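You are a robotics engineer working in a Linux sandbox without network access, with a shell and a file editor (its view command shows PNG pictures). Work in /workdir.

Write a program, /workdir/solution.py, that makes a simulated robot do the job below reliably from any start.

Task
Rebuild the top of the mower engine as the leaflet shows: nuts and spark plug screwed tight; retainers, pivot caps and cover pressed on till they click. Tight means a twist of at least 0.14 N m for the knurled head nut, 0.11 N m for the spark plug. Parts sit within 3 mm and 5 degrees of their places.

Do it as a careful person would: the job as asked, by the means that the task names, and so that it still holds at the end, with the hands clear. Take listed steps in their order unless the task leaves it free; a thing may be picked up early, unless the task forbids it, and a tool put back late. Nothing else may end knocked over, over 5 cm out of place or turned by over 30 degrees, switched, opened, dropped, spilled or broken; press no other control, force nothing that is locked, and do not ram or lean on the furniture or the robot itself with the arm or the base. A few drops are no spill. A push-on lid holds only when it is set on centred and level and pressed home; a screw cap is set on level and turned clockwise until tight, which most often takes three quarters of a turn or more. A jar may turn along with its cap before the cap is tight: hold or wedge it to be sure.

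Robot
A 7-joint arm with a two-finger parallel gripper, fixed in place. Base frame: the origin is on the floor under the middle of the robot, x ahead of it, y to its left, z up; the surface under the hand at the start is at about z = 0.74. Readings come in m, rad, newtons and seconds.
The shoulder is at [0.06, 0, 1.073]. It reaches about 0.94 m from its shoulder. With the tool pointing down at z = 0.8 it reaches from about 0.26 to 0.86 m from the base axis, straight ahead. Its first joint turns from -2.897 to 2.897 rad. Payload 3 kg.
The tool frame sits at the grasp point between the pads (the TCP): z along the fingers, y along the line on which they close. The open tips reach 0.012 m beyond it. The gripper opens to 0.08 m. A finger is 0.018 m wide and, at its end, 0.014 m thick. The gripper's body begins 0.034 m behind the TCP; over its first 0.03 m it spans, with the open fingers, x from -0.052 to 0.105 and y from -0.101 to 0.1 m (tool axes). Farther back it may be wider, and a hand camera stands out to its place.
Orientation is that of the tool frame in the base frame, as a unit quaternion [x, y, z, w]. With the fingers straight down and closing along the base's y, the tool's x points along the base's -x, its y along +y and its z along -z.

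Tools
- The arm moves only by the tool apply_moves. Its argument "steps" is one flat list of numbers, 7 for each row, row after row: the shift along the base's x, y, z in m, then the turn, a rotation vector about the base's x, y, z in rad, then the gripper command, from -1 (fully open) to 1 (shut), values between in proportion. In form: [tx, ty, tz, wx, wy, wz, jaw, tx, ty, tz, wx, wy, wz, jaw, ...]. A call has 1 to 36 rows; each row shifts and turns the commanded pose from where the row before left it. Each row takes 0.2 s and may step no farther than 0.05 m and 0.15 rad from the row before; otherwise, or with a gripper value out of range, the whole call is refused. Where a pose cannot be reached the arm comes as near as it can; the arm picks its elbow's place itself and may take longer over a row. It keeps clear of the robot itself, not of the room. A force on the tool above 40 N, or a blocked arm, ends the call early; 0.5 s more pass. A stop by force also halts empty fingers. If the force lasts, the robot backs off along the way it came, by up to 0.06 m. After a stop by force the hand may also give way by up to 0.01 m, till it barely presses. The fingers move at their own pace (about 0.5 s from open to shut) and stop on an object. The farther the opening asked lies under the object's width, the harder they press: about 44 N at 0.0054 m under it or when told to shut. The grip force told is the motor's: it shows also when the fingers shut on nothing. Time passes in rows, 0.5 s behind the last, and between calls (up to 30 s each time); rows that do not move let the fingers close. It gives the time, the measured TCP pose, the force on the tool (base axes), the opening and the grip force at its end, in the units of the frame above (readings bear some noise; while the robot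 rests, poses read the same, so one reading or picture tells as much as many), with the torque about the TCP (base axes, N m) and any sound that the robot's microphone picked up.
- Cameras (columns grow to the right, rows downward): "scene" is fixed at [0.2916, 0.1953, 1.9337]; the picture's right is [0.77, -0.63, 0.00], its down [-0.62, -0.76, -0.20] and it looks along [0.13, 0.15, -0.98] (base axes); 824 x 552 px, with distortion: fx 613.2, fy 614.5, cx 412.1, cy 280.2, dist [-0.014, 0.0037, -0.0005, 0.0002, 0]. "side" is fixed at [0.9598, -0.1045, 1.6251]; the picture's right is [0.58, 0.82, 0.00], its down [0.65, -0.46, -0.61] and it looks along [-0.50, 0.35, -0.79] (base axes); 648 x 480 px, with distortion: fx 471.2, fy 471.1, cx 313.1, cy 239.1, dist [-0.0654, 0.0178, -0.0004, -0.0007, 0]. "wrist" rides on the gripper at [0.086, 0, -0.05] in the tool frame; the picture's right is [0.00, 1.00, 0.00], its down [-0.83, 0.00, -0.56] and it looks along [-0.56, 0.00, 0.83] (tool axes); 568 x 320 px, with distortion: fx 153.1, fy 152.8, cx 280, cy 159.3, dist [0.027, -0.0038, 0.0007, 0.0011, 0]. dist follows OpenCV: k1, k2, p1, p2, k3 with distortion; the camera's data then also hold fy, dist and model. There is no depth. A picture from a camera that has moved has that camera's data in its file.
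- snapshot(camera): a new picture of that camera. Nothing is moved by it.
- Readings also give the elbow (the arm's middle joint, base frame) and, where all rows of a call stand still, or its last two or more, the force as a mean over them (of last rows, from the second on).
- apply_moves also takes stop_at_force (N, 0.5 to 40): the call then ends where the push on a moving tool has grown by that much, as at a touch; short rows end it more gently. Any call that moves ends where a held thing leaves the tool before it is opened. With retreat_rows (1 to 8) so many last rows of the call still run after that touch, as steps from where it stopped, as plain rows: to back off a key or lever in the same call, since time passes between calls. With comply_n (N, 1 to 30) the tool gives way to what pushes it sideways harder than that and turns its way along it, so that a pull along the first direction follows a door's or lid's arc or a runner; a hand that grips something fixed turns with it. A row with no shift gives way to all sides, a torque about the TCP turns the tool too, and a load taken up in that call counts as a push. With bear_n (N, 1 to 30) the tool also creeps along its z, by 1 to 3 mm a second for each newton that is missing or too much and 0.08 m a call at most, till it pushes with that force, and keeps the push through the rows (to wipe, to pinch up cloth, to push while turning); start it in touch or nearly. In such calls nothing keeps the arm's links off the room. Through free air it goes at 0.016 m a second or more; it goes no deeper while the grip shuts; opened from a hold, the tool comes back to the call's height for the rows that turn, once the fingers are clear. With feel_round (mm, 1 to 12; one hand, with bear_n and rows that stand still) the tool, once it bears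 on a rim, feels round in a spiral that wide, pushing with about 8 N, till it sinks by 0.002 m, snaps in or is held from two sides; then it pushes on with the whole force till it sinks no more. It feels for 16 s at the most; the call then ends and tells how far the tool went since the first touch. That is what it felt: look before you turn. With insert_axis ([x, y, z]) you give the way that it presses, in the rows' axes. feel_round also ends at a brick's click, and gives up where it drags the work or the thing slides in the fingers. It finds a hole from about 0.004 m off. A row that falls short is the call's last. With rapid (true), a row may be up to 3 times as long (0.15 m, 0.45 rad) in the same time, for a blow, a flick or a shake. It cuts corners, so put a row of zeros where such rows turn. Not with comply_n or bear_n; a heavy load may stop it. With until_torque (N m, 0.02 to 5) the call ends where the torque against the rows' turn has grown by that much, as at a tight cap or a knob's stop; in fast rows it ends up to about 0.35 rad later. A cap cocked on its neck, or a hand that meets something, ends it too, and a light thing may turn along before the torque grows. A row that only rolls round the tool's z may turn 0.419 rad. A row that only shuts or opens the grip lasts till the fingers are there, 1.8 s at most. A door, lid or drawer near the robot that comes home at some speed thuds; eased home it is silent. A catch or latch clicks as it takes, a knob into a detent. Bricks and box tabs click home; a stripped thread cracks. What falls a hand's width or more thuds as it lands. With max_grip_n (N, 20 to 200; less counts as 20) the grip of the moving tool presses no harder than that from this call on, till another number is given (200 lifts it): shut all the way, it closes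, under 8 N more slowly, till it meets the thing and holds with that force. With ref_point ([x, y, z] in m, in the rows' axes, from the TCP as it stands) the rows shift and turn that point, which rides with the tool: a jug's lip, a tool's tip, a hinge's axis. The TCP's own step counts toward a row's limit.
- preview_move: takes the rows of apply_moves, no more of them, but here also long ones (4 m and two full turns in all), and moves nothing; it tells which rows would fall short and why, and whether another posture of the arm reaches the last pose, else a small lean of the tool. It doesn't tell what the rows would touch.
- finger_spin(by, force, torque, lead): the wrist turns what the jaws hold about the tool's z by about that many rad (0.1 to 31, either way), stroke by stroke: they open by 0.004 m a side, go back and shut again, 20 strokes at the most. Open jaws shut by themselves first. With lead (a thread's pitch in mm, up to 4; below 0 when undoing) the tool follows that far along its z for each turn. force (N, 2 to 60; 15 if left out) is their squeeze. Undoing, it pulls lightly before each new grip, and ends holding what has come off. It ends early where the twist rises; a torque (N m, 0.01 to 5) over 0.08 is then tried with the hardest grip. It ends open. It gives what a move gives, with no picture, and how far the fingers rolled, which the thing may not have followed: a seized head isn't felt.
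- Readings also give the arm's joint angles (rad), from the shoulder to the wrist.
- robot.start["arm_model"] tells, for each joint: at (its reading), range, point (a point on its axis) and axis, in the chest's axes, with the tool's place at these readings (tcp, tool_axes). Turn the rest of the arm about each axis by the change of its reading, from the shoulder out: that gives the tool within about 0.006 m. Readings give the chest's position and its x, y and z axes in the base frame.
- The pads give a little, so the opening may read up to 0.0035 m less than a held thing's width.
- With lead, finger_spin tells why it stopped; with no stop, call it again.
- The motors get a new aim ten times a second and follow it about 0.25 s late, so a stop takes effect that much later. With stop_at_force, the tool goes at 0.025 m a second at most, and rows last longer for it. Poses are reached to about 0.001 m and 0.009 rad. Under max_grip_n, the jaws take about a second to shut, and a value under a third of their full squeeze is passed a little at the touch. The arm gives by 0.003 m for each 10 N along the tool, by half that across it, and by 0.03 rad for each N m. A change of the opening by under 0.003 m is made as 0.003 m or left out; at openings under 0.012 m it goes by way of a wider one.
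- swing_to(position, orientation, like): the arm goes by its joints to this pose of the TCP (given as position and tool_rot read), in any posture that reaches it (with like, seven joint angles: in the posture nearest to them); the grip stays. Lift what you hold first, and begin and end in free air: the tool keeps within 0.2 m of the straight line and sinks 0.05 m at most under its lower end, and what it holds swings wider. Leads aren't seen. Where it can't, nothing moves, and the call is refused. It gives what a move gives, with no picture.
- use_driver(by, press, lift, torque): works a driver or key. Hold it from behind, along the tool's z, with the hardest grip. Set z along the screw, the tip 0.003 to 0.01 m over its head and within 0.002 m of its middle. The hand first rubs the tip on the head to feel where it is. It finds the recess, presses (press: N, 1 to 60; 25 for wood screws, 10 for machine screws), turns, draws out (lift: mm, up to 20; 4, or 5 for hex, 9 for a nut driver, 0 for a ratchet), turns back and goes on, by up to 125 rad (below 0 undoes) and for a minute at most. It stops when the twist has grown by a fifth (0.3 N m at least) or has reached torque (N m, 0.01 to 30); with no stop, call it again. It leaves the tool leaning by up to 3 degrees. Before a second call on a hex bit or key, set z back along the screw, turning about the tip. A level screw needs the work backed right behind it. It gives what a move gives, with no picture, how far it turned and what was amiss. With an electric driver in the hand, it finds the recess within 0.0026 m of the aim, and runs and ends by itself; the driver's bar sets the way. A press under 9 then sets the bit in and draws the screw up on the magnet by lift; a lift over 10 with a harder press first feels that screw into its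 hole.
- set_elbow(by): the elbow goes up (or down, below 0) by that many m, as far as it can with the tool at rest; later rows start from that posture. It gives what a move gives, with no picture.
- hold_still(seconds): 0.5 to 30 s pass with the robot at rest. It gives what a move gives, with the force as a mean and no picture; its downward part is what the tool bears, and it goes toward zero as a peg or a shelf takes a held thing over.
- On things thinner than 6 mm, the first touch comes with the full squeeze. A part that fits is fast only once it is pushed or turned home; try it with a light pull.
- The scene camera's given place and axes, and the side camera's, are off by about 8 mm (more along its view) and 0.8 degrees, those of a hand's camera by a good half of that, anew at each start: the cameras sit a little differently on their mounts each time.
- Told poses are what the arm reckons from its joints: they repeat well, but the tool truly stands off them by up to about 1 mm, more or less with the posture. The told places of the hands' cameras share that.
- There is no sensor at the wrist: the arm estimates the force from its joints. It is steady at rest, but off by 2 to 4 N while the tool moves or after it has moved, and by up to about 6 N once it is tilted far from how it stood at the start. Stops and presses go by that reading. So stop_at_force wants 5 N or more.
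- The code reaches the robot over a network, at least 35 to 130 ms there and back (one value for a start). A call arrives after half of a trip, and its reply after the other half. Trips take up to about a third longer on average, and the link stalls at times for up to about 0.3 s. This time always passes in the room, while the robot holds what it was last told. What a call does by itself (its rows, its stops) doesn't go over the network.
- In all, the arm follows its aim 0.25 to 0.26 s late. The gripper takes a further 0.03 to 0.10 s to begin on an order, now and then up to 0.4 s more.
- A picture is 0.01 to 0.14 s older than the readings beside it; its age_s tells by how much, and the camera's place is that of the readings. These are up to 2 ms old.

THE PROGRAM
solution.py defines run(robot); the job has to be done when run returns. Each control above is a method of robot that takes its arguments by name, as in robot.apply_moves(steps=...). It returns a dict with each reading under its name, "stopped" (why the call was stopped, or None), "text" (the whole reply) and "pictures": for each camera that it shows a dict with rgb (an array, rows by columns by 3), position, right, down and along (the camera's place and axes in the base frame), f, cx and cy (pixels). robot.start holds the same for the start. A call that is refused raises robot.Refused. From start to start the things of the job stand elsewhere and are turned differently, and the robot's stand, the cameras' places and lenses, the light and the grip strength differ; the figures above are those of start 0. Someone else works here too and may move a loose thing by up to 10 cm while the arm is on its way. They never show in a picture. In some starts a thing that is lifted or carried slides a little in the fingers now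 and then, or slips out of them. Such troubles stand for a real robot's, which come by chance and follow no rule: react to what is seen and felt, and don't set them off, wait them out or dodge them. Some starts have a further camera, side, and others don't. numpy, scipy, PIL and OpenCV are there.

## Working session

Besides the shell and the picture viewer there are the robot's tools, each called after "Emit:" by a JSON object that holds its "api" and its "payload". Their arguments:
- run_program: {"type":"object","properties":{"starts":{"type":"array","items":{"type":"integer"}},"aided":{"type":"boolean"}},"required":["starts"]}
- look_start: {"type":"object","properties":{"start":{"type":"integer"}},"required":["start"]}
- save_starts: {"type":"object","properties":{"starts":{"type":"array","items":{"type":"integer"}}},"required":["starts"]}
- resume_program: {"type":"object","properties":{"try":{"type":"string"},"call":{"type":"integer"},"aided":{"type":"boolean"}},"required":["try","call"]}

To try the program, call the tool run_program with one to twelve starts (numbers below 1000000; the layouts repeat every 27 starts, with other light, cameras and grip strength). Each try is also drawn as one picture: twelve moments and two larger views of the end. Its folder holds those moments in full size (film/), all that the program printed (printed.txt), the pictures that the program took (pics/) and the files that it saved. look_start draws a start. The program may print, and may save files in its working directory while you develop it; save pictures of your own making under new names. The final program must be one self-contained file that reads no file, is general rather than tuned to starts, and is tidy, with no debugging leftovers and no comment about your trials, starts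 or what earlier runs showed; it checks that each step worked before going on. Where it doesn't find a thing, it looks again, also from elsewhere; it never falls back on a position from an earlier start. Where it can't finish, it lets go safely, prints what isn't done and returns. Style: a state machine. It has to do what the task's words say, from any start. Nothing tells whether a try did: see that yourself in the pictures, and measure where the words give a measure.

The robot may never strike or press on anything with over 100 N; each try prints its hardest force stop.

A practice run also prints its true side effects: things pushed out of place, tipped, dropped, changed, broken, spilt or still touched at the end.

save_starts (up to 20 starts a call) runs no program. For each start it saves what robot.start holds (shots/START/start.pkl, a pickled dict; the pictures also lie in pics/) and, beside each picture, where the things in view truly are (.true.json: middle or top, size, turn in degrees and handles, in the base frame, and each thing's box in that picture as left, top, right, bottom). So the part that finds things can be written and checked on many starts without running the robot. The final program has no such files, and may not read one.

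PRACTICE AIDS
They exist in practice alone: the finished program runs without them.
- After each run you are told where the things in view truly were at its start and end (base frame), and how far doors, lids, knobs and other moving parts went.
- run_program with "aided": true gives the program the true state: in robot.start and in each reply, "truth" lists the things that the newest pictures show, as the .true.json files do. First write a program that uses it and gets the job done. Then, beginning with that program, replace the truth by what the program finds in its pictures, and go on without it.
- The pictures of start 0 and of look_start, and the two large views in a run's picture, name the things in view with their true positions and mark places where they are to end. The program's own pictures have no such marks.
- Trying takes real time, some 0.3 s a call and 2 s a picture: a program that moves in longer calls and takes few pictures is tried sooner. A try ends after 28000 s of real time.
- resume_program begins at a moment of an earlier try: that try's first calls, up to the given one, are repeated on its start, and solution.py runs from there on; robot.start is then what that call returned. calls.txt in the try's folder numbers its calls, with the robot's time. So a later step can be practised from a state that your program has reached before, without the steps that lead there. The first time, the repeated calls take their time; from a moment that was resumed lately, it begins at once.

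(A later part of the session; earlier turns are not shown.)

View /workdir/tmp/a.png

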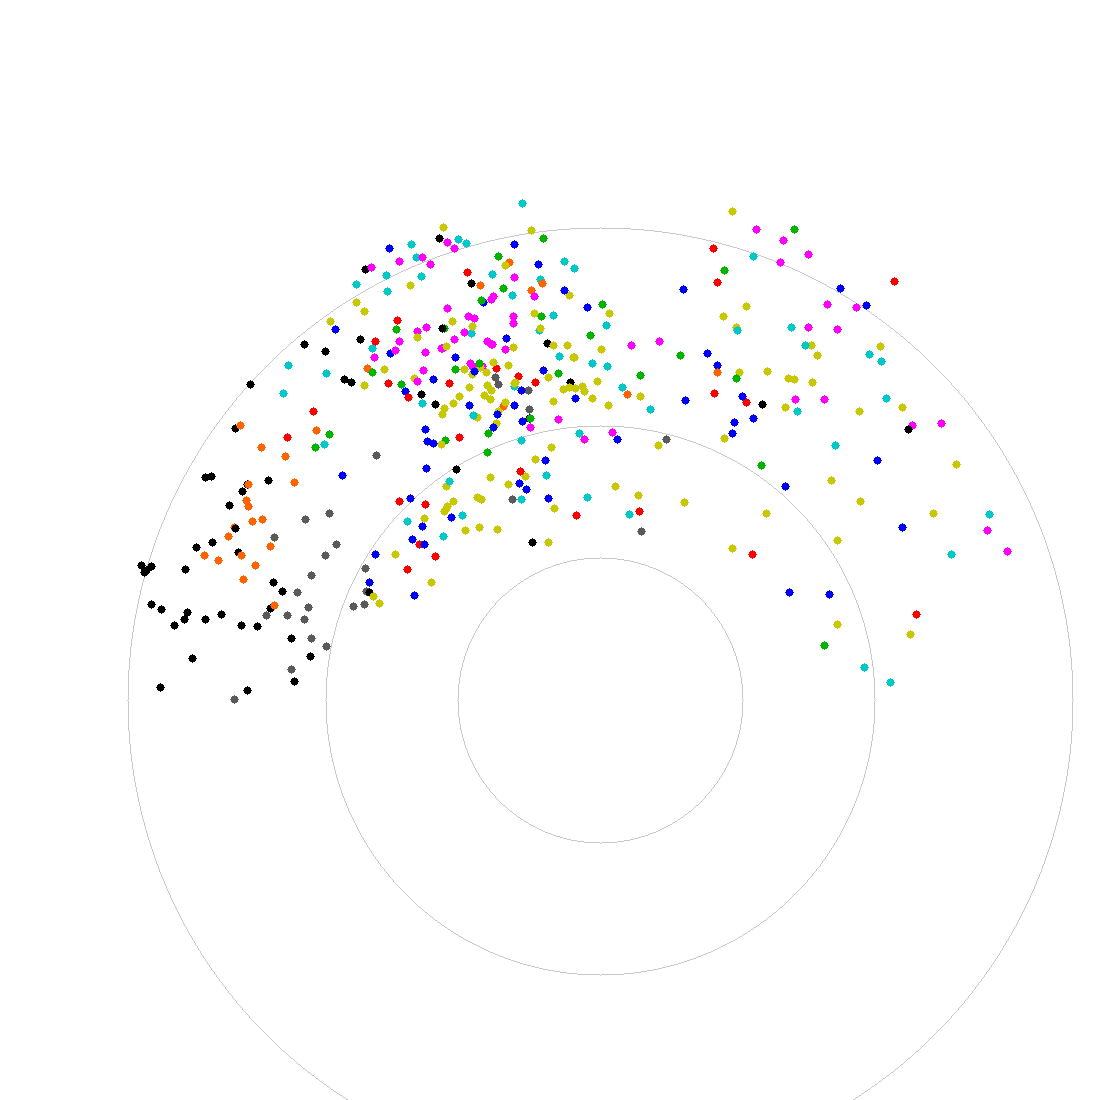

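```bash
cd /workdir; mkdir -p dev; cat > dev/u.py <<'E'
import pickle,cv2,numpy as np,json,glob
def load(s): return pickle.load(open(f'/workdir/shots/{s}/start.pkl','rb'))
def truth(s):
    T={}
    for f in glob.glob(f'/workdir/shots/{s}/pics/*.true.json'):
        for t in json.load(open(f))['things']: T[(t['name'],tuple(t['centre']))]=t
    return list(T.values())
def proj(p,X):
    X=np.asarray(X,float); d=X-np.array(p['position'])
    z=d@np.array(p['along']); x=d@np.array(p['right'])/z; y=d@np.array(p['down'])/z
    k1,k2,p1,p2,k3=p['dist']; r=x*x+y*y; g=1+k1*r+k2*r*r+k3*r**3
    u=x*g+2*p1*x*y+p2*(r+2*x*x); v=y*g+p1*(r+2*y*y)+2*p2*x*y
    return np.stack([u*p['f']+p['cx'],v*p['fy']+p['cy']],-1)
def ortho(p,c,half,res,z,interp=cv2.INTER_CUBIC):
    n=int(2*half/res); a=(np.arange(n)-(n-1)/2)*res
    X=np.stack(np.broadcast_arrays(c[0]-a[:,None],c[1]-a[None,:],z),-1)
    uv=proj(p,X).astype(np.float32)
    return cv2.remap(p['rgb'],uv[...,0],uv[...,1],interp)
E
cat > tmp/m.py <<'E'
import sys; sys.path.insert(0,'dev')
from u import *
ims=[]
for s,c in ((3,'scene'),(10,'side')):
    d=load(s); im=ortho(d['pictures'][c],(.45,0.35 if s==3 else 0),.6,.00125,.74)[:,:,::-1].copy()
    cy=0.35 if s==3 else 0
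    for x in np.arange(-.1,1.1,.1):
        r=int((.45-x)/.00125+480); cv2.line(im,(0,r),(960,r),(0,255,0),1); cv2.putText(im,f'{x:.1f}',(0,r),0,.5,(0,255,255))
    for y in np.arange(-.7,1.1,.1):
        r=int((cy-y)/.00125+480); cv2.line(im,(r,0),(r,960),(0,255,0),1); cv2.putText(im,f'{y:.1f}',(r,12),0,.5,(0,255,255))
    ims.append(im)
cv2.imwrite('tmp/a.png',np.hstack(ims))
print(load(10)['position'])
for t in truth(10): print(t['name'],t['centre'],t['yaw'])
E
python3 tmp/m.py
```

```text
[0.2759, -0.281, 1.1318]
copper head gasket [0.556, -0.05, 0.755] -103.0
cylinder head [0.307, -0.076, 0.78] 99.0
push rod [0.5, -0.568, 0.808] -87.0
valve spring [0.314, -0.55, 0.75] 172.0
rocker arm [0.512, 0.128, 0.745] -49.0
push rod [0.502, -0.62, 0.808] -87.0
valve spring [0.436, -0.504, 0.75] 170.0
rocker arm [0.286, 0.123, 0.745] 109.0
knurled head nut [0.29, -0.431, 0.749] -64.0
knurled head nut [0.339, -0.607, 0.749] -117.0
knurled head nut [0.598, -0.304, 0.749] -92.0
knurled head nut [0.428, -0.649, 0.749] 131.0
spark plug [0.585, -0.248, 0.75] -81.0
spring retainer [0.337, -0.708, 0.744] 5.0
spring retainer [0.265, -0.639, 0.744] 127.0
red pivot cap [0.264, -0.278, 0.748] -62.0
```

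View /workdir/tmp/a.png

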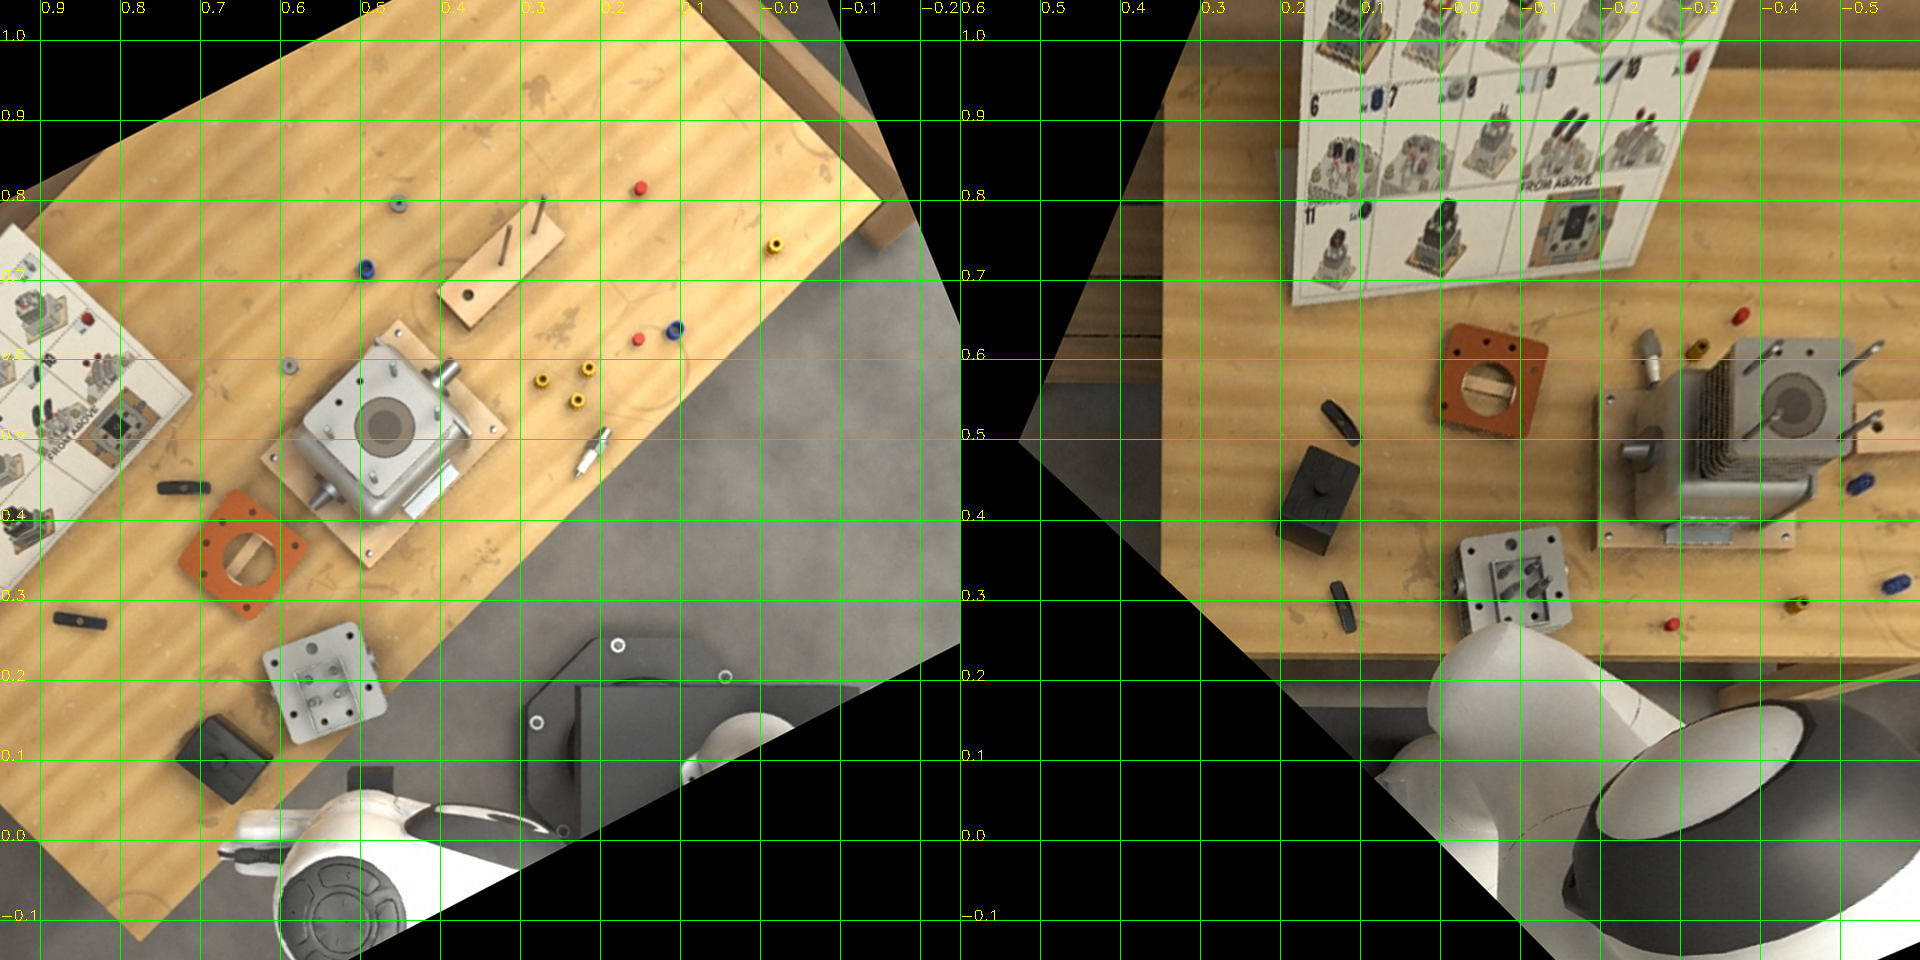

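```bash
cd /workdir; cat > solution.py <<'E'
import numpy as np, pickle, time, os
from scipy.spatial.transform import Rotation as Rot
LOG=[]
def tool(yaw,pitch=0.):
    return (Rot.from_euler('z',yaw)*Rot.from_euler('y',-pitch)*Rot.from_quat([0,1,0,0]))
class A:
    def __init__(s,robot):
        s.r=robot; s.last=robot.start; s.jaw=-1
    def move(s,p,R):
        p0=np.array(s.last['position']); R0=Rot.from_quat(s.last['tool_rot'])
        d=np.array(p)-p0; w=(R*R0.inv()).as_rotvec()
        n=int(max(1,np.ceil(np.linalg.norm(d)/.045),np.ceil(np.linalg.norm(w)/.14)))
        t=time.time()
        s.last=s.r.apply_moves(steps=[float(v) for v in list(np.r_[d/n,w/n,s.jaw])*n])
        e=np.array(s.last['position'])-p; er=(Rot.from_quat(s.last['tool_rot'])*R.inv()).as_rotvec()
        print('move',n,np.round(e*1000,1),np.round(er*1000,1),s.last['stopped'],s.last['ft_force'],s.last['time'],round(time.time()-t,2),list(s.last.get('pictures',{})))
    def snap(s,tag,cam='wrist'):
        t=time.time()
        r=s.r.snapshot(camera=cam)
        p=r['pictures'][cam]
        LOG.append((tag,{k:v for k,v in s.last.items() if k!='pictures'},dict(p)))
        print('snap',tag,round(time.time()-t,2),r.get('position'),p['age_s'])
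        return r
def run(robot):
    print(dir(robot),os.getcwd())
    a=A(robot)
    a.move([.40,-.2,1.15],tool(0))
    print(a.last['text']); print({k:v for k,v in a.last.items() if k not in('pictures','text')})
    r=a.snap('first'); print(r['text']); print(list(r))
    print(robot.preview_move(steps=[.5,0,-.3,0,0,0,-1])['text'])
    print(robot.hold_still(seconds=.5)['text'])
    for z,x in((1.02,.66),(.93,.62),(.85,.58)):
        for y in (-.14,-.02,.10):
            a.move([x,y,z+.0],tool(.12,.55)); a.snap('leaf')
    a.move([.45,0,1.1],tool(0))
    for yaw in (0,1.5,2.7,1.5,-1.4):
        a.move([.48,-.32,1.0],tool(-.6+yaw)); a.snap('block')
    a.move([.48,-.32,1.05],tool(-.6))
    a.move([.5,-.32,1.05],tool(0,-.5)); a.snap('block')
    a.move([.5,-.05,1.05],tool(0))
    for yaw in (0,1.5):
        a.move([.54,-.05,.85],tool(yaw)); a.snap('gasket')
    a.move([.4,-.05,.95],tool(0))
    for yaw in (0,1.5,2.9):
        a.move([.31,-.07,.86],tool(yaw)); a.snap('head')
    a.move([.35,0,.9],tool(1.5))
    for yaw in (1.5,0):
        a.move([.42,.14,.84],tool(yaw)); a.snap('cover')
    a.move([.29,.123,.78],tool(0)); a.snap('rocker')
    a.move([.29,.123,.78],tool(1.5)); a.snap('rocker')
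    a.move([.3,.1,1.05],tool(0))
    a.move([.3,-.5,1.05],tool(-1.57))
    for tag,x,y in(('spring',.314,-.55),('nut',.339,-.607),('ret',.265,-.639)):
        a.move([x,y,.785],tool(-1.57)); a.snap(tag)
    a.move([.3,-.6,.95],tool(-1.0))
    a.move([.5,-.55,.93],tool(-.0)); a.snap('holder')
    pickle.dump(LOG,open('log.pkl','wb'))
E
```

```text
(no output)
```

Emit:
{"api": "run_program", "payload": {"starts": [10], "aided": true}}

```text
start 10: the program ran to its end; ended at 75 s after 68 calls; force stops 0; side effects: none; picture: runs/005_start10/film.png
truly, at the start (base frame, m): copper head gasket middle [0.556, -0.05, 0.755], turned -103.0 degrees; cylinder head middle [0.307, -0.076, 0.78], turned 99.0 degrees; push rod middle [0.5, -0.568, 0.808], turned -87.0 degrees; valve spring middle [0.314, -0.55, 0.75], turned 172.0 degrees; rocker arm middle [0.512, 0.128, 0.745], turned -49.0 degrees; push rod middle [0.502, -0.62, 0.808], turned -87.0 degrees; valve spring middle [0.436, -0.504, 0.75], turned 170.0 degrees; rocker arm middle [0.286, 0.123, 0.745], turned 109.0 degrees; knurled head nut middle [0.29, -0.431, 0.749], turned -64.0 degrees; knurled head nut middle [0.339, -0.607, 0.749], turned -117.0 degrees; knurled head nut middle [0.598, -0.304, 0.749], turned -92.0 degrees; knurled head nut middle [0.428, -0.649, 0.749], turned 131.0 degrees; spark plug middle [0.585, -0.248, 0.75], turned -81.0 degrees; spring retainer middle [0.337, -0.708, 0.744], turned 5.0 degrees; spring retainer middle [0.265, -0.639, 0.744], turned 127.0 degrees; red pivot cap middle [0.264, -0.278, 0.748], turned -62.0 degrees
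truly, at the end (base frame, m): copper head gasket middle [0.556, -0.05, 0.755], turned -103.0 degrees; cylinder head middle [0.307, -0.076, 0.78], turned 99.0 degrees; push rod middle [0.5, -0.568, 0.808], turned -87.0 degrees; valve spring middle [0.314, -0.55, 0.75], turned 172.0 degrees; rocker arm middle [0.512, 0.128, 0.745], turned -49.0 degrees; push rod middle [0.502, -0.62, 0.808], turned -87.0 degrees; valve spring middle [0.436, -0.504, 0.75], turned 170.0 degrees; rocker arm middle [0.286, 0.123, 0.745], turned 109.0 degrees; knurled head nut middle [0.29, -0.431, 0.749], turned -64.0 degrees; knurled head nut middle [0.339, -0.607, 0.749], turned -117.0 degrees; knurled head nut middle [0.598, -0.304, 0.749], turned -92.0 degrees; knurled head nut middle [0.428, -0.649, 0.749], turned 131.0 degrees; spark plug middle [0.585, -0.248, 0.75], turned -81.0 degrees; spring retainer middle [0.337, -0.708, 0.744], turned 5.0 degrees; spring retainer middle [0.265, -0.639, 0.744], turned 127.0 degrees; red pivot cap middle [0.264, -0.278, 0.748], turned -62.0 degrees
 [ 0.8  1.1 -0.1] [ 4.5 -0.1  6.7] None [-0.4, -1.5, -0.9] 24.8 0.86 []
snap block 0.43 None 0.097
move 9 [-0.9  0.3  0.3] [ 1.7 -1.  -3.9] None [-0.2, 0.6, -0.9] 27.3 0.63 []
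snap block 0.79 None 0.086
move 9 [ 0.4 -0.5  0. ] [ 3.6  1.7 -6.7] None [0.5, -1.1, -0.6] 29.7 0.62 []
snap block 0.43 None 0.076
move 21 [0.5 0.6 0.3] [0.6 2.8 6.1] None [-1.1, -0.7, -2.0] 34.6 1.28 []
snap block 0.82 None 0.098
move 10 [-0.7 -0.9  0.1] [3.7 5.1 7.1] None [-2.0, 0.6, -0.4] 37.2 0.67 []
move 6 [0.1 0.  0. ] [ 0.5 -4.7 -6.3] None [-1.2, 0.0, -1.5] 39.0 0.48 []
snap block 0.48 None 0.097
move 7 [-0.1  0.6 -0.2] [-8.  0. -4.] None [-0.9, -0.3, -1.7] 41.0 0.75 []
move 5 [0.  0.6 0.8] [4. 0. 6.] None [-1.1, 0.1, -0.2] 42.6 0.93 []
snap gasket 0.44 None 0.088
move 11 [-0.5 -0.6 -1.3] [-4.3 -1.3  1.5] None [-0.2, -0.7, -0.2] 45.4 0.72 []
snap gasket 0.47 None 0.076
move 11 [-0.4 -0.3  0.2] [ 6. -6. -8.] None [-0.6, -0.3, -0.1] 48.2 0.75 []
move 3 [ 0.7  0.2 -0.7] [-6.  0.  0.] None [-0.4, 1.8, 0.8] 52.6 1.46 []
snap head 0.51 None 0.075
move 11 [-0.6  0.3  0.9] [-0.1 -2.8  4.3] None [0.4, -0.8, 1.4] 55.4 0.79 []
snap head 0.83 None 0.097
move 10 [ 1.1 -0.2  0. ] [  -3.8    2.5 -382.3] None [-1.8, 1.3, -1.4] 57.6 0.64 []
snap head 0.52 None 0.091
move 8 [-0.1  0.8  0.2] [ 0.1  2.8 -7. ] None [-0.9, -1.6, -1.4] 59.9 0.7 []
move 4 [-0.2  0.6 -0.6] [-1.6 -4.2  2.9] None [-0.7, 0.9, 0.1] 61.2 0.48 []
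snap cover 0.79 None 0.102
move 11 [ 0.  -1.2  0.9] [ 2. -2.  0.] None [1.1, 1.0, -0.7] 64.0 0.74 []
snap cover 0.48 None 0.09
move 4 [-0.1 -0.7  0.1] [ 2. -4. -2.] None [-0.4, -0.3, -1.3] 65.9 0.63 []
snap rocker 0.45 None 0.082
move 11 [-0.4  0.6  0.4] [-1.5 -1.4  8.6] None [-1.6, 0.5, -0.8] 68.7 0.84 []
snap rocker 0.88 None 0.104
move 11 [  -8.4   19.7 -219.8] [  -6.4    0.  1218.2] None [0.4, -0.3, -2.6] 70.5 0.52 []
move 20 [  -8.4  619.8 -219.6] [  -6.     6.  2789.8] None [0.4, -0.5, -2.6] 71.2 0.3 []
move 20 [-21.9 668.4  45.3] [-2.000e+00  6.000e+00  2.781e+03] None [0.4, -0.5, -1.2] 72.1 0.31 []
snap spring 0.49 None 0.092
move 20 [-46.9 725.4  45.3] [-2.000e+00  6.000e+00  2.781e+03] None [0.5, -0.6, -1.1] 72.9 0.31 []
snap nut 0.43 None 0.089
move 20 [ 27.1 757.4  45.3] [-2.000e+00  6.000e+00  2.781e+03] None [0.4, -0.7, -1.2] 73.7 0.32 []
snap ret 0.39 None 0.086
move 17 [  -7.9  718.4 -119.7] [  -3.2    4.5 2211. ] None [0.4, -0.5, -1.1] 74.5 0.57 []
move 16 [-207.9  668.4  -99.7] [  -4.3    2.1 1211. ] None [0.4, -0.7, -0.9] 75.2 0.44 []
snap holder 0.44 None 0.096
```

```bash
cd /workdir; ls -R runs/005_start10 | head -80; head -c 9000 runs/005_start10/printed.txt; cat runs/005_start10/calls.txt | head -20
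```

```text
runs/005_start10:
calls.txt
film
film.png
log.pkl
pics
printed.txt
solution.py

runs/005_start10/film:
00_0s.png
01_6s.png
02_11s.png
03_20s.png
04_27s.png
05_35s.png
06_48s.png
07_55s.png
08_61s.png
09_69s.png
10_74s.png
11_75s.png

runs/005_start10/pics:
000_scene.json
000_scene.png
000_side.json
000_side.png
000_wrist.json
000_wrist.png
002_wrist.json
002_wrist.png
006_wrist.json
006_wrist.png
009_wrist.json
009_wrist.png
011_wrist.json
011_wrist.png
013_wrist.json
013_wrist.png
015_wrist.json
015_wrist.png
018_wrist.json
018_wrist.png
020_wrist.json
020_wrist.png
022_wrist.json
022_wrist.png
024_wrist.json
024_wrist.png
028_wrist.json
028_wrist.png
030_wrist.json
030_wrist.png
033_wrist.json
033_wrist.png
035_wrist.json
035_wrist.png
038_wrist.json
038_wrist.png
041_wrist.json
041_wrist.png
045_wrist.json
045_wrist.png
047_wrist.json
047_wrist.png
051_wrist.json
051_wrist.png
054_wrist.json
054_wrist.png
056_wrist.json
056_wrist.png
060_wrist.json
060_wrist.png
062_wrist.json
062_wrist.png
064_wrist.json
064_wrist.png
067_wrist.json
067_wrist.png
['Refused', '__class__', '__delattr__', '__dict__', '__dir__', '__doc__', '__eq__', '__firstlineno__', '__format__', '__ge__', '__getattr__', '__getattribute__', '__getstate__', '__gt__', '__hash__', '__init__', '__init_subclass__', '__le__', '__lt__', '__module__', '__ne__', '__new__', '__reduce__', '__reduce_ex__', '__repr__', '__setattr__', '__sizeof__', '__static_attributes__', '__str__', '__subclasshook__', '__weakref__', '_answer', '_n', 'start'] /workdir/runs/005_start10
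move 4 [0.2 1.1 0.1] [-2.  2.  2.] None [-1.0, -0.8, 1.0] 1.5 0.44 []
time: 1.5
position: [0.4002, -0.1989, 1.1501]
tool_rot: [-0.001, 1.0, -0.001, -0.001]
ft_force: [-1.0, -0.8, 1.0]
wrist_torque: [0.07, -0.18, 0.09]
finger_gap: 0.08
grip_force: 0.1
joint angles: [-0.442, -0.52, -0.073, 2.381, -0.04, 1.283, -0.494]
elbow: [-0.0202, 0.031, 1.388]
joints allow a turn about the tool's z of: [3.665, -4.189]
chest position: [-0.0, 0.0001, 1.073]
chest axes: [[1.0, 0.0001, 0.0001], [-0.0001, 1.0, 0.0], [-0.0001, 0.0, 1.0]]
{'stopped': None, 'time': 1.5, 'position': [0.4002, -0.1989, 1.1501], 'tool_rot': [-0.001, 1.0, -0.001, -0.001], 'ft_force': [-1.0, -0.8, 1.0], 'wrist_torque': [0.07, -0.18, 0.09], 'finger_gap': 0.08, 'grip_force': 0.1, 'joint angles': [-0.442, -0.52, -0.073, 2.381, -0.04, 1.283, -0.494], 'elbow': [-0.0202, 0.031, 1.388], "joints allow a turn about the tool's z of": [3.665, -4.189], 'chest position': [-0.0, 0.0001, 1.073], 'chest axes': [[1.0, 0.0001, 0.0001], [-0.0001, 1.0, 0.0], [-0.0001, 0.0, 1.0]], 'truth': [{'name': 'copper head gasket', 'centre': [0.556, -0.05, 0.755], 'size': [0.12, 0.118, 0.002], 'yaw': -103.0, 'tilt': 0, 'foot_top_z': [0.754, 0.755]}, {'name': 'cylinder head', 'centre': [0.307, -0.076, 0.78], 'size': [0.132, 0.118, 0.08], 'yaw': 99.0, 'tilt': 0, 'foot_top_z': [0.74, 0.82]}, {'name': 'push rod', 'centre': [0.5, -0.568, 0.808], 'size': [0.006, 0.006, 0.126], 'yaw': -87.0, 'tilt': 2, 'foot_top_z': [0.745, 0.871]}, {'name': 'valve spring', 'centre': [0.314, -0.55, 0.75], 'size': [0.021, 0.021, 0.02], 'yaw': 172.0, 'tilt': 0, 'foot_top_z': [0.74, 0.76]}, {'name': 'rocker arm', 'centre': [0.512, 0.128, 0.745], 'size': [0.016, 0.066, 0.01], 'yaw': -49.0, 'tilt': 0, 'foot_top_z': [0.74, 0.75]}, {'name': 'push rod', 'centre': [0.502, -0.62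, 0.808], 'size': [0.006, 0.006, 0.126], 'yaw': -87.0, 'tilt': 2, 'foot_top_z': [0.745, 0.871]}, {'name': 'valve spring', 'centre': [0.436, -0.504, 0.75], 'size': [0.021, 0.021, 0.02], 'yaw': 170.0, 'tilt': 0, 'foot_top_z': [0.74, 0.76]}, {'name': 'rocker arm', 'centre': [0.286, 0.123, 0.745], 'size': [0.016, 0.066, 0.01], 'yaw': 109.0, 'tilt': 0, 'foot_top_z': [0.74, 0.75]}, {'name': 'knurled head nut', 'centre': [0.29, -0.431, 0.749], 'size': [0.02, 0.02, 0.018], 'yaw': -64.0, 'tilt': 0, 'foot_top_z': [0.74, 0.758]}, {'name': 'knurled head nut', 'centre': [0.339, -0.607, 0.749], 'size': [0.02, 0.02, 0.018], 'yaw': -117.0, 'tilt': 0, 'foot_top_z': [0.74, 0.758]}, {'name': 'knurled head nut', 'centre': [0.598, -0.304, 0.749], 'size': [0.02, 0.02, 0.018], 'yaw': -92.0, 'tilt': 0, 'foot_top_z': [0.74, 0.758]}, {'name': 'knurled head nut', 'centre': [0.428, -0.649, 0.749], 'size': [0.02, 0.02, 0.018], 'yaw': 131.0, 'tilt': 0, 'foot_top_z': [0.74, 0.758]}, {'name': 'spark plug', 'centre': [0.585, -0.248, 0.75], 'size': [0.023, 0.02, 0.07], 'yaw': -81.0, 'tilt': 90, 'foot_top_z': [0.74, 0.76]}, {'name': 'spring retainer', 'centre': [0.337, -0.708, 0.744], 'size': [0.021, 0.021, 0.008], 'yaw': 5.0, 'tilt': 0, 'foot_top_z': [0.74, 0.748]}, {'name': 'spring retainer', 'centre': [0.265, -0.639, 0.744], 'size': [0.021, 0.021, 0.008], 'yaw': 127.0, 'tilt': 0, 'foot_top_z': [0.74, 0.748]}, {'name': 'red pivot cap', 'centre': [0.264, -0.278, 0.748], 'size': [0.015, 0.015, 0.016], 'yaw': -62.0, 'tilt': 0, 'foot_top_z': [0.74, 0.755]}]}
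snap first 0.48 None 0.076
taken
['stopped', 'text', 'taken', 'truth', 'pictures']
would fall short: row 1 (row 1: the arm is stretched; short by 0.067 m and 0.0 rad; no clear posture reaches the last pose from here)
time: 2.7
position: [0.3998, -0.1993, 1.1501]
tool_rot: [-0.001, 1.0, 0.0, -0.001]
ft_force: [-1.0, -0.7, 1.0]
mean force: [-1.02, -0.67, 0.97]
wrist_torque: [0.06, -0.19, 0.07]
finger_gap: 0.08
grip_force: 0.0
joint angles: [-0.442, -0.522, -0.075, 2.381, -0.04, 1.281, -0.496]
elbow: [-0.0202, 0.031, 1.388]
chest position: [-0.0, 0.0001, 1.073]
chest axes: [[1.0, 0.0, 0.0], [0.0, 1.0, 0.0], [0.0, 0.0, 1.0]]
move 7 [-0.8 -1.4 -0.6] [ 1.5  4.2 -0.9] None [0.1, 0.2, 1.2] 4.6 0.55 []
snap leaf 0.92 None 0.086
move 3 [ 0.8  0.8 -0.4] [-0.2  0.3 -1.6] None [1.9, 0.2, -0.2] 5.8 0.41 []
snap leaf 0.94 None 0.081
move 3 [ 0.4 -0.6  1.3] [-5.6 -6.4 -3.2] None [0.8, 0.8, -2.1] 7.0 0.33 []
snap leaf 0.38 None 0.076
move 6 [-0.6  0.2 -0.8] [ 4.9 -1.9 10.3] None [0.5, -0.1, 0.6] 8.8 0.48 []
snap leaf 0.4 None 0.092
move 3 [-0.1 -0.2 -0.3] [-4.1  2.  -2.6] None [-0.1, 1.6, -1.5] 10.0 0.34 []
snap leaf 0.38 None 0.077
move 3 [ 0.2 -0.9  0.2] [  4.6  -1.4 -10.6] None [0.9, -0.9, -0.3] 11.2 0.33 []
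snap leaf 0.69 None 0.082
move 6 [0.  0.5 0.5] [-0.8  2.2 14.9] None [-0.1, -0.4, 0.0] 13.2 0.54 []
snap leaf 0.43 None 0.076
move 3 [ 0.  -0.6 -0.8] [  0.6   0.3 -11.7] None [-0.3, -0.9, 1.5] 14.4 0.34 []
snap leaf 0.39 None 0.071
move 3 [0.  1.1 1. ] [0.1 0.3 4.8] None [-0.1, 1.1, 0.2] 15.8 0.37 []
snap leaf 0.41 None 0.099
move 7 [-0.6 -0.6  0.4] [ 0. -6.  0.] None [-0.7, 0.4, -0.5] 19.9 0.99 []
move 8 [-0.1  0.1 -1.2] [3.  9.5 1.4] None [-0.1, 0.3, -0.1] 22.0 0.95 []
snap block 0.62 None 0.099
move 11 [ 0.8  1.1 -0.1] [ 4.5 -0.1  6.7] None [-0.4, -1.5, -0.9] 24.8 0.86 []
snap block 0.43 None 0.097
move 9 [-0.9  0.3  0.3] [ 1.7 -1.  -3.9] None [-0.2, 0.6, -0.9] 27.3 0.63 []
snap block 0.79 None 0.086
move 9 [ 0.4 -0.5  0. ] [ 3.6  1.7 -6.7] None [0.5, -1.1, -0.6] 29.7 0.62 []
snap block 0.43 None 0.076
move 21 [0.5 0.6 0.3] [0.6 2.8 6.1] None [-1.1, -0.7, -2.0] 34.6 1.28 []
snap block 0.82 None 0.098
move 10 [-0.7 -0.9  0.1] [3.7 5.1 7.1] None [-2.0, 0.6, -0.4] 37.2 0.67 []
move 6 [0.1 0.  0. ] [ 0.5 -4.7 -6.3] None [-1.2, 0.0, -1.5] 39.0 0.48 []
snap block 0.48 None 0.097
move 7 [-0.1  0.6 -0.2] [-8.  0. -4.] None [-0.9, -0.3, -1.7] 41.0 0.75 []
move 5 [0.  0.6 0.8] [4. 0. 6.] None [-1.1, 0.1, -0.2] 42.6 0.93 []
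snap gasket 0.44 None 0.088
move 11 [-0.5 -0.6 -1.3] [-4.3 -1.3  1.5] None [-0.2, -0.7, -0.2] 45.4 0.72 []
snap gasket 0.47 None 0.076
move 11 [-0.4 -0.3  0.2] [ 6. -6. -8.] None [-0.6, -0.3, -0.1] 48.2 0.75 []
move 3 [ 0.7  0.2 -0.7] [-6.  0.  0.] None [-0.4, 1.8, 0.8] 52.6 1.46 []
snap head 0.51 None 0.075
move 11 [-0.6  0.3  0.9] [-0.1 -2.8  4.3] None [0.4, -0.8, 1.4] 55.4 0.79 []
snap head 0.83 None 0.097
move 10 [ 1.1 -0.2  0. ] [  -3.8    2.5 -382.3] None [-1.8, 1.3, -1.4] 57.6 0.64 []
snap head 0.52 None 0.091
move 8 [-0.1  0.8  0.2] [ 0.1  2.8 -7. ] None [-0.9, -1.6, -1.4] 59.9 0.7 []
move 4 [-0.2  0.6 -0.6] [-1.6 -4.2  2.9] None [-0.7, 0.9, 0.1] 61.2 0.48 []
snap cover 0.79 None 0.102
move 11 [ 0.  -1.2  0.9] [ 2. -2.  0.] None [1.1, 1.0, -0.7] 64.0 0.74 []
snap cover 0.48 None 0.09
move 4 [-0.1 -0.7  0.1] [ 2. -4. -2.] None [-0.4, -0.3, -1.3] 65.9 0.63 []
snap rocker 0.45 None 0.082
move 11 [-0.4  0.6  0.4] [-1.5 -1.4  8.6] None [-1.6, 0.5, -0.8] 68.7 0.84 []
snap rocker 0.88 None 0.104
move 11 [  -8.4   19.7 -219.8] [  -6.4    0.  1218.2] None [0.4, -0.3, -2.6] 70.5 0.52 []
move 20 [  -8.4  619.8 -219.6] [  -6.     6.  2789.8] None [0.4, -0.5, -2.6] 71.2 0.3 []
move 20 [-21.9 668.4  45.3] [-2.000e+00  6.000e+00  2.781e+03] None [0.4, -0.5, -1.2] 72.1 0.31 []
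snap spring 0.49 None 0.092
move 20 [-46.9 725.4  45.3] [-2.000e+00  6.000e+00  2.781e+03] None [0.5, -0.6, -1.1] 72.9 0.31 []
snap nut 0.43 None 0.089
move 20 [ 27.1 757.4  45.3] [-2.000e+00  6.000e+00  2.781e+03] None [0.4, -0.7, -1.2] 73.7 0.32 []
snap ret 0.39 None 0.086
move 17 [  -7.9  718.4 -119.7] [  -3.2    4.5 2211. ] None [0.4, -0.5, -1.1] 74.5 0.57 []
move 16 [-207.9  668.4  -99.7] [  -4.3    2.1 1211. ] None [0.4, -0.7, -0.9] 75.2 0.44 []
snap holder 0.44 None 0.096
1 1.5 s apply_moves
2 1.6 s snapshot
3 1.6 s preview_move
4 2.7 s hold_still
5 4.6 s apply_moves
6 4.7 s snapshot
7 5.8 s apply_moves
8 5.8 s snapshot
9 7.0 s apply_moves
10 7.0 s snapshot
11 8.8 s apply_moves
12 8.8 s snapshot
13 10.0 s apply_moves
14 10.0 s snapshot
15 11.2 s apply_moves
16 11.2 s snapshot
17 13.2 s apply_moves
18 13.2 s snapshot
19 14.4 s apply_moves
20 14.4 s snapshot
```

View /workdir/runs/005_start10/film.png

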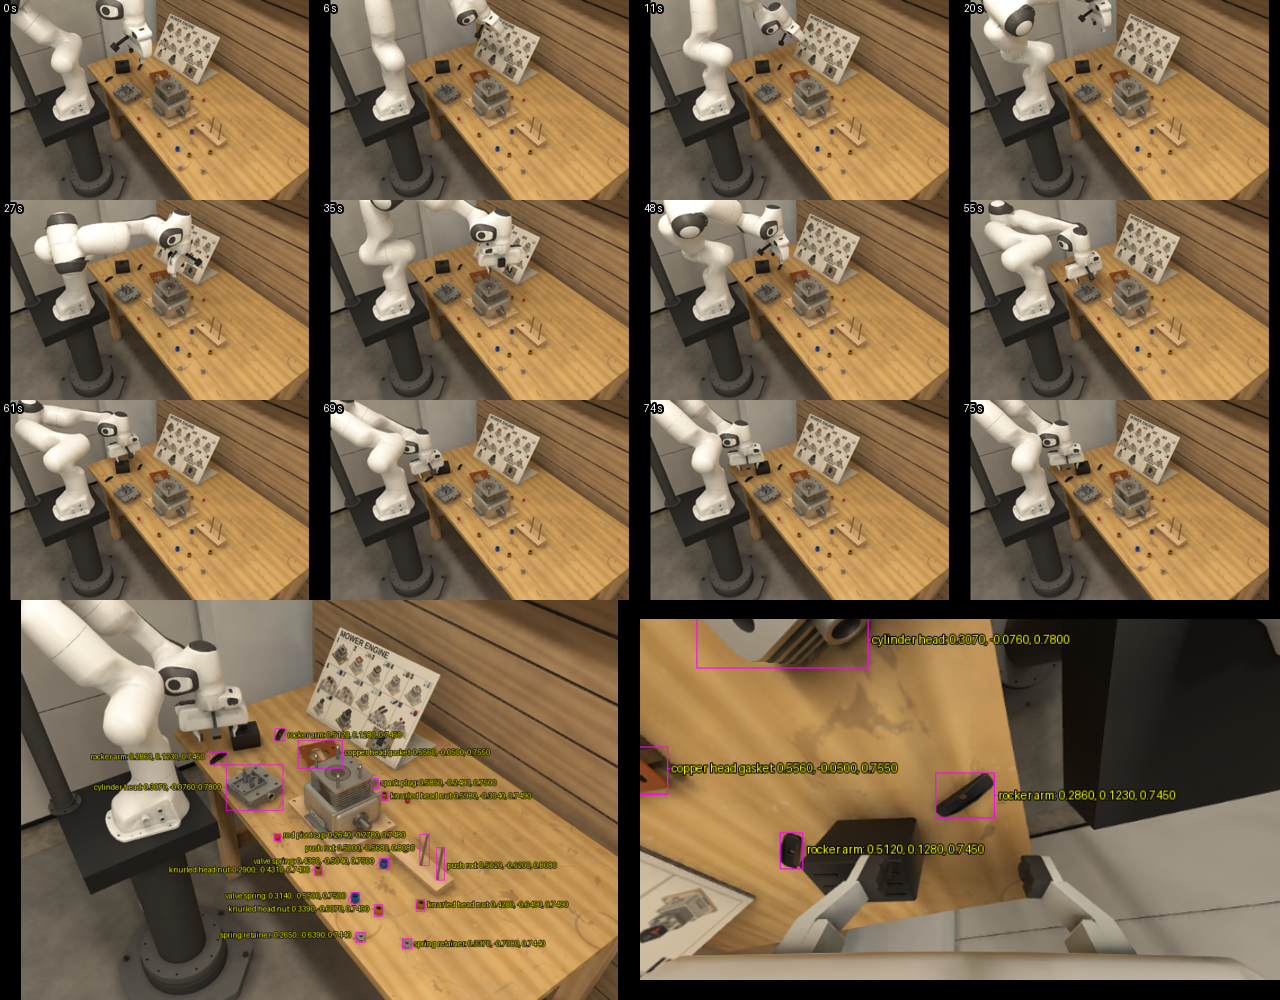

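```bash
cd /workdir; cat > dev/show.py <<'E'
import sys,pickle,cv2,numpy as np
# usage: show.py run tag|indices scale cols
L=pickle.load(open(f'/workdir/runs/{sys.argv[1]}/log.pkl','rb'))
sel=sys.argv[2].split(','); sc=float(sys.argv[3]) if len(sys.argv)>3 else 1.7; cols=int(sys.argv[4]) if len(sys.argv)>4 else 2
ims=[]
for i,(tag,r,p) in enumerate(L):
    if tag in sel or str(i) in sel or sel==['all']:
        im=cv2.resize(p['rgb'][:,:,::-1],(int(568*sc),int(320*sc)),interpolation=cv2.INTER_CUBIC)
        cv2.putText(im,f'{i} {tag}',(5,20),0,.7,(0,255,255),2); ims.append(im)
while len(ims)%cols: ims.append(ims[0]*0)
cv2.imwrite('/workdir/tmp/a.png',np.vstack([np.hstack(ims[i:i+cols]) for i in range(0,len(ims),cols)]))
E
python3 dev/show.py 005_start10 1,2,3,4,5,6 1.7 2; cp tmp/a.png tmp/b.png; python3 dev/show.py 005_start10 block,gasket 1.7 2; cp tmp/a.png tmp/c.png;  python3 dev/show.py 005_start10 head,cover,rocker 1.7 2
```

```text
(no output)
```

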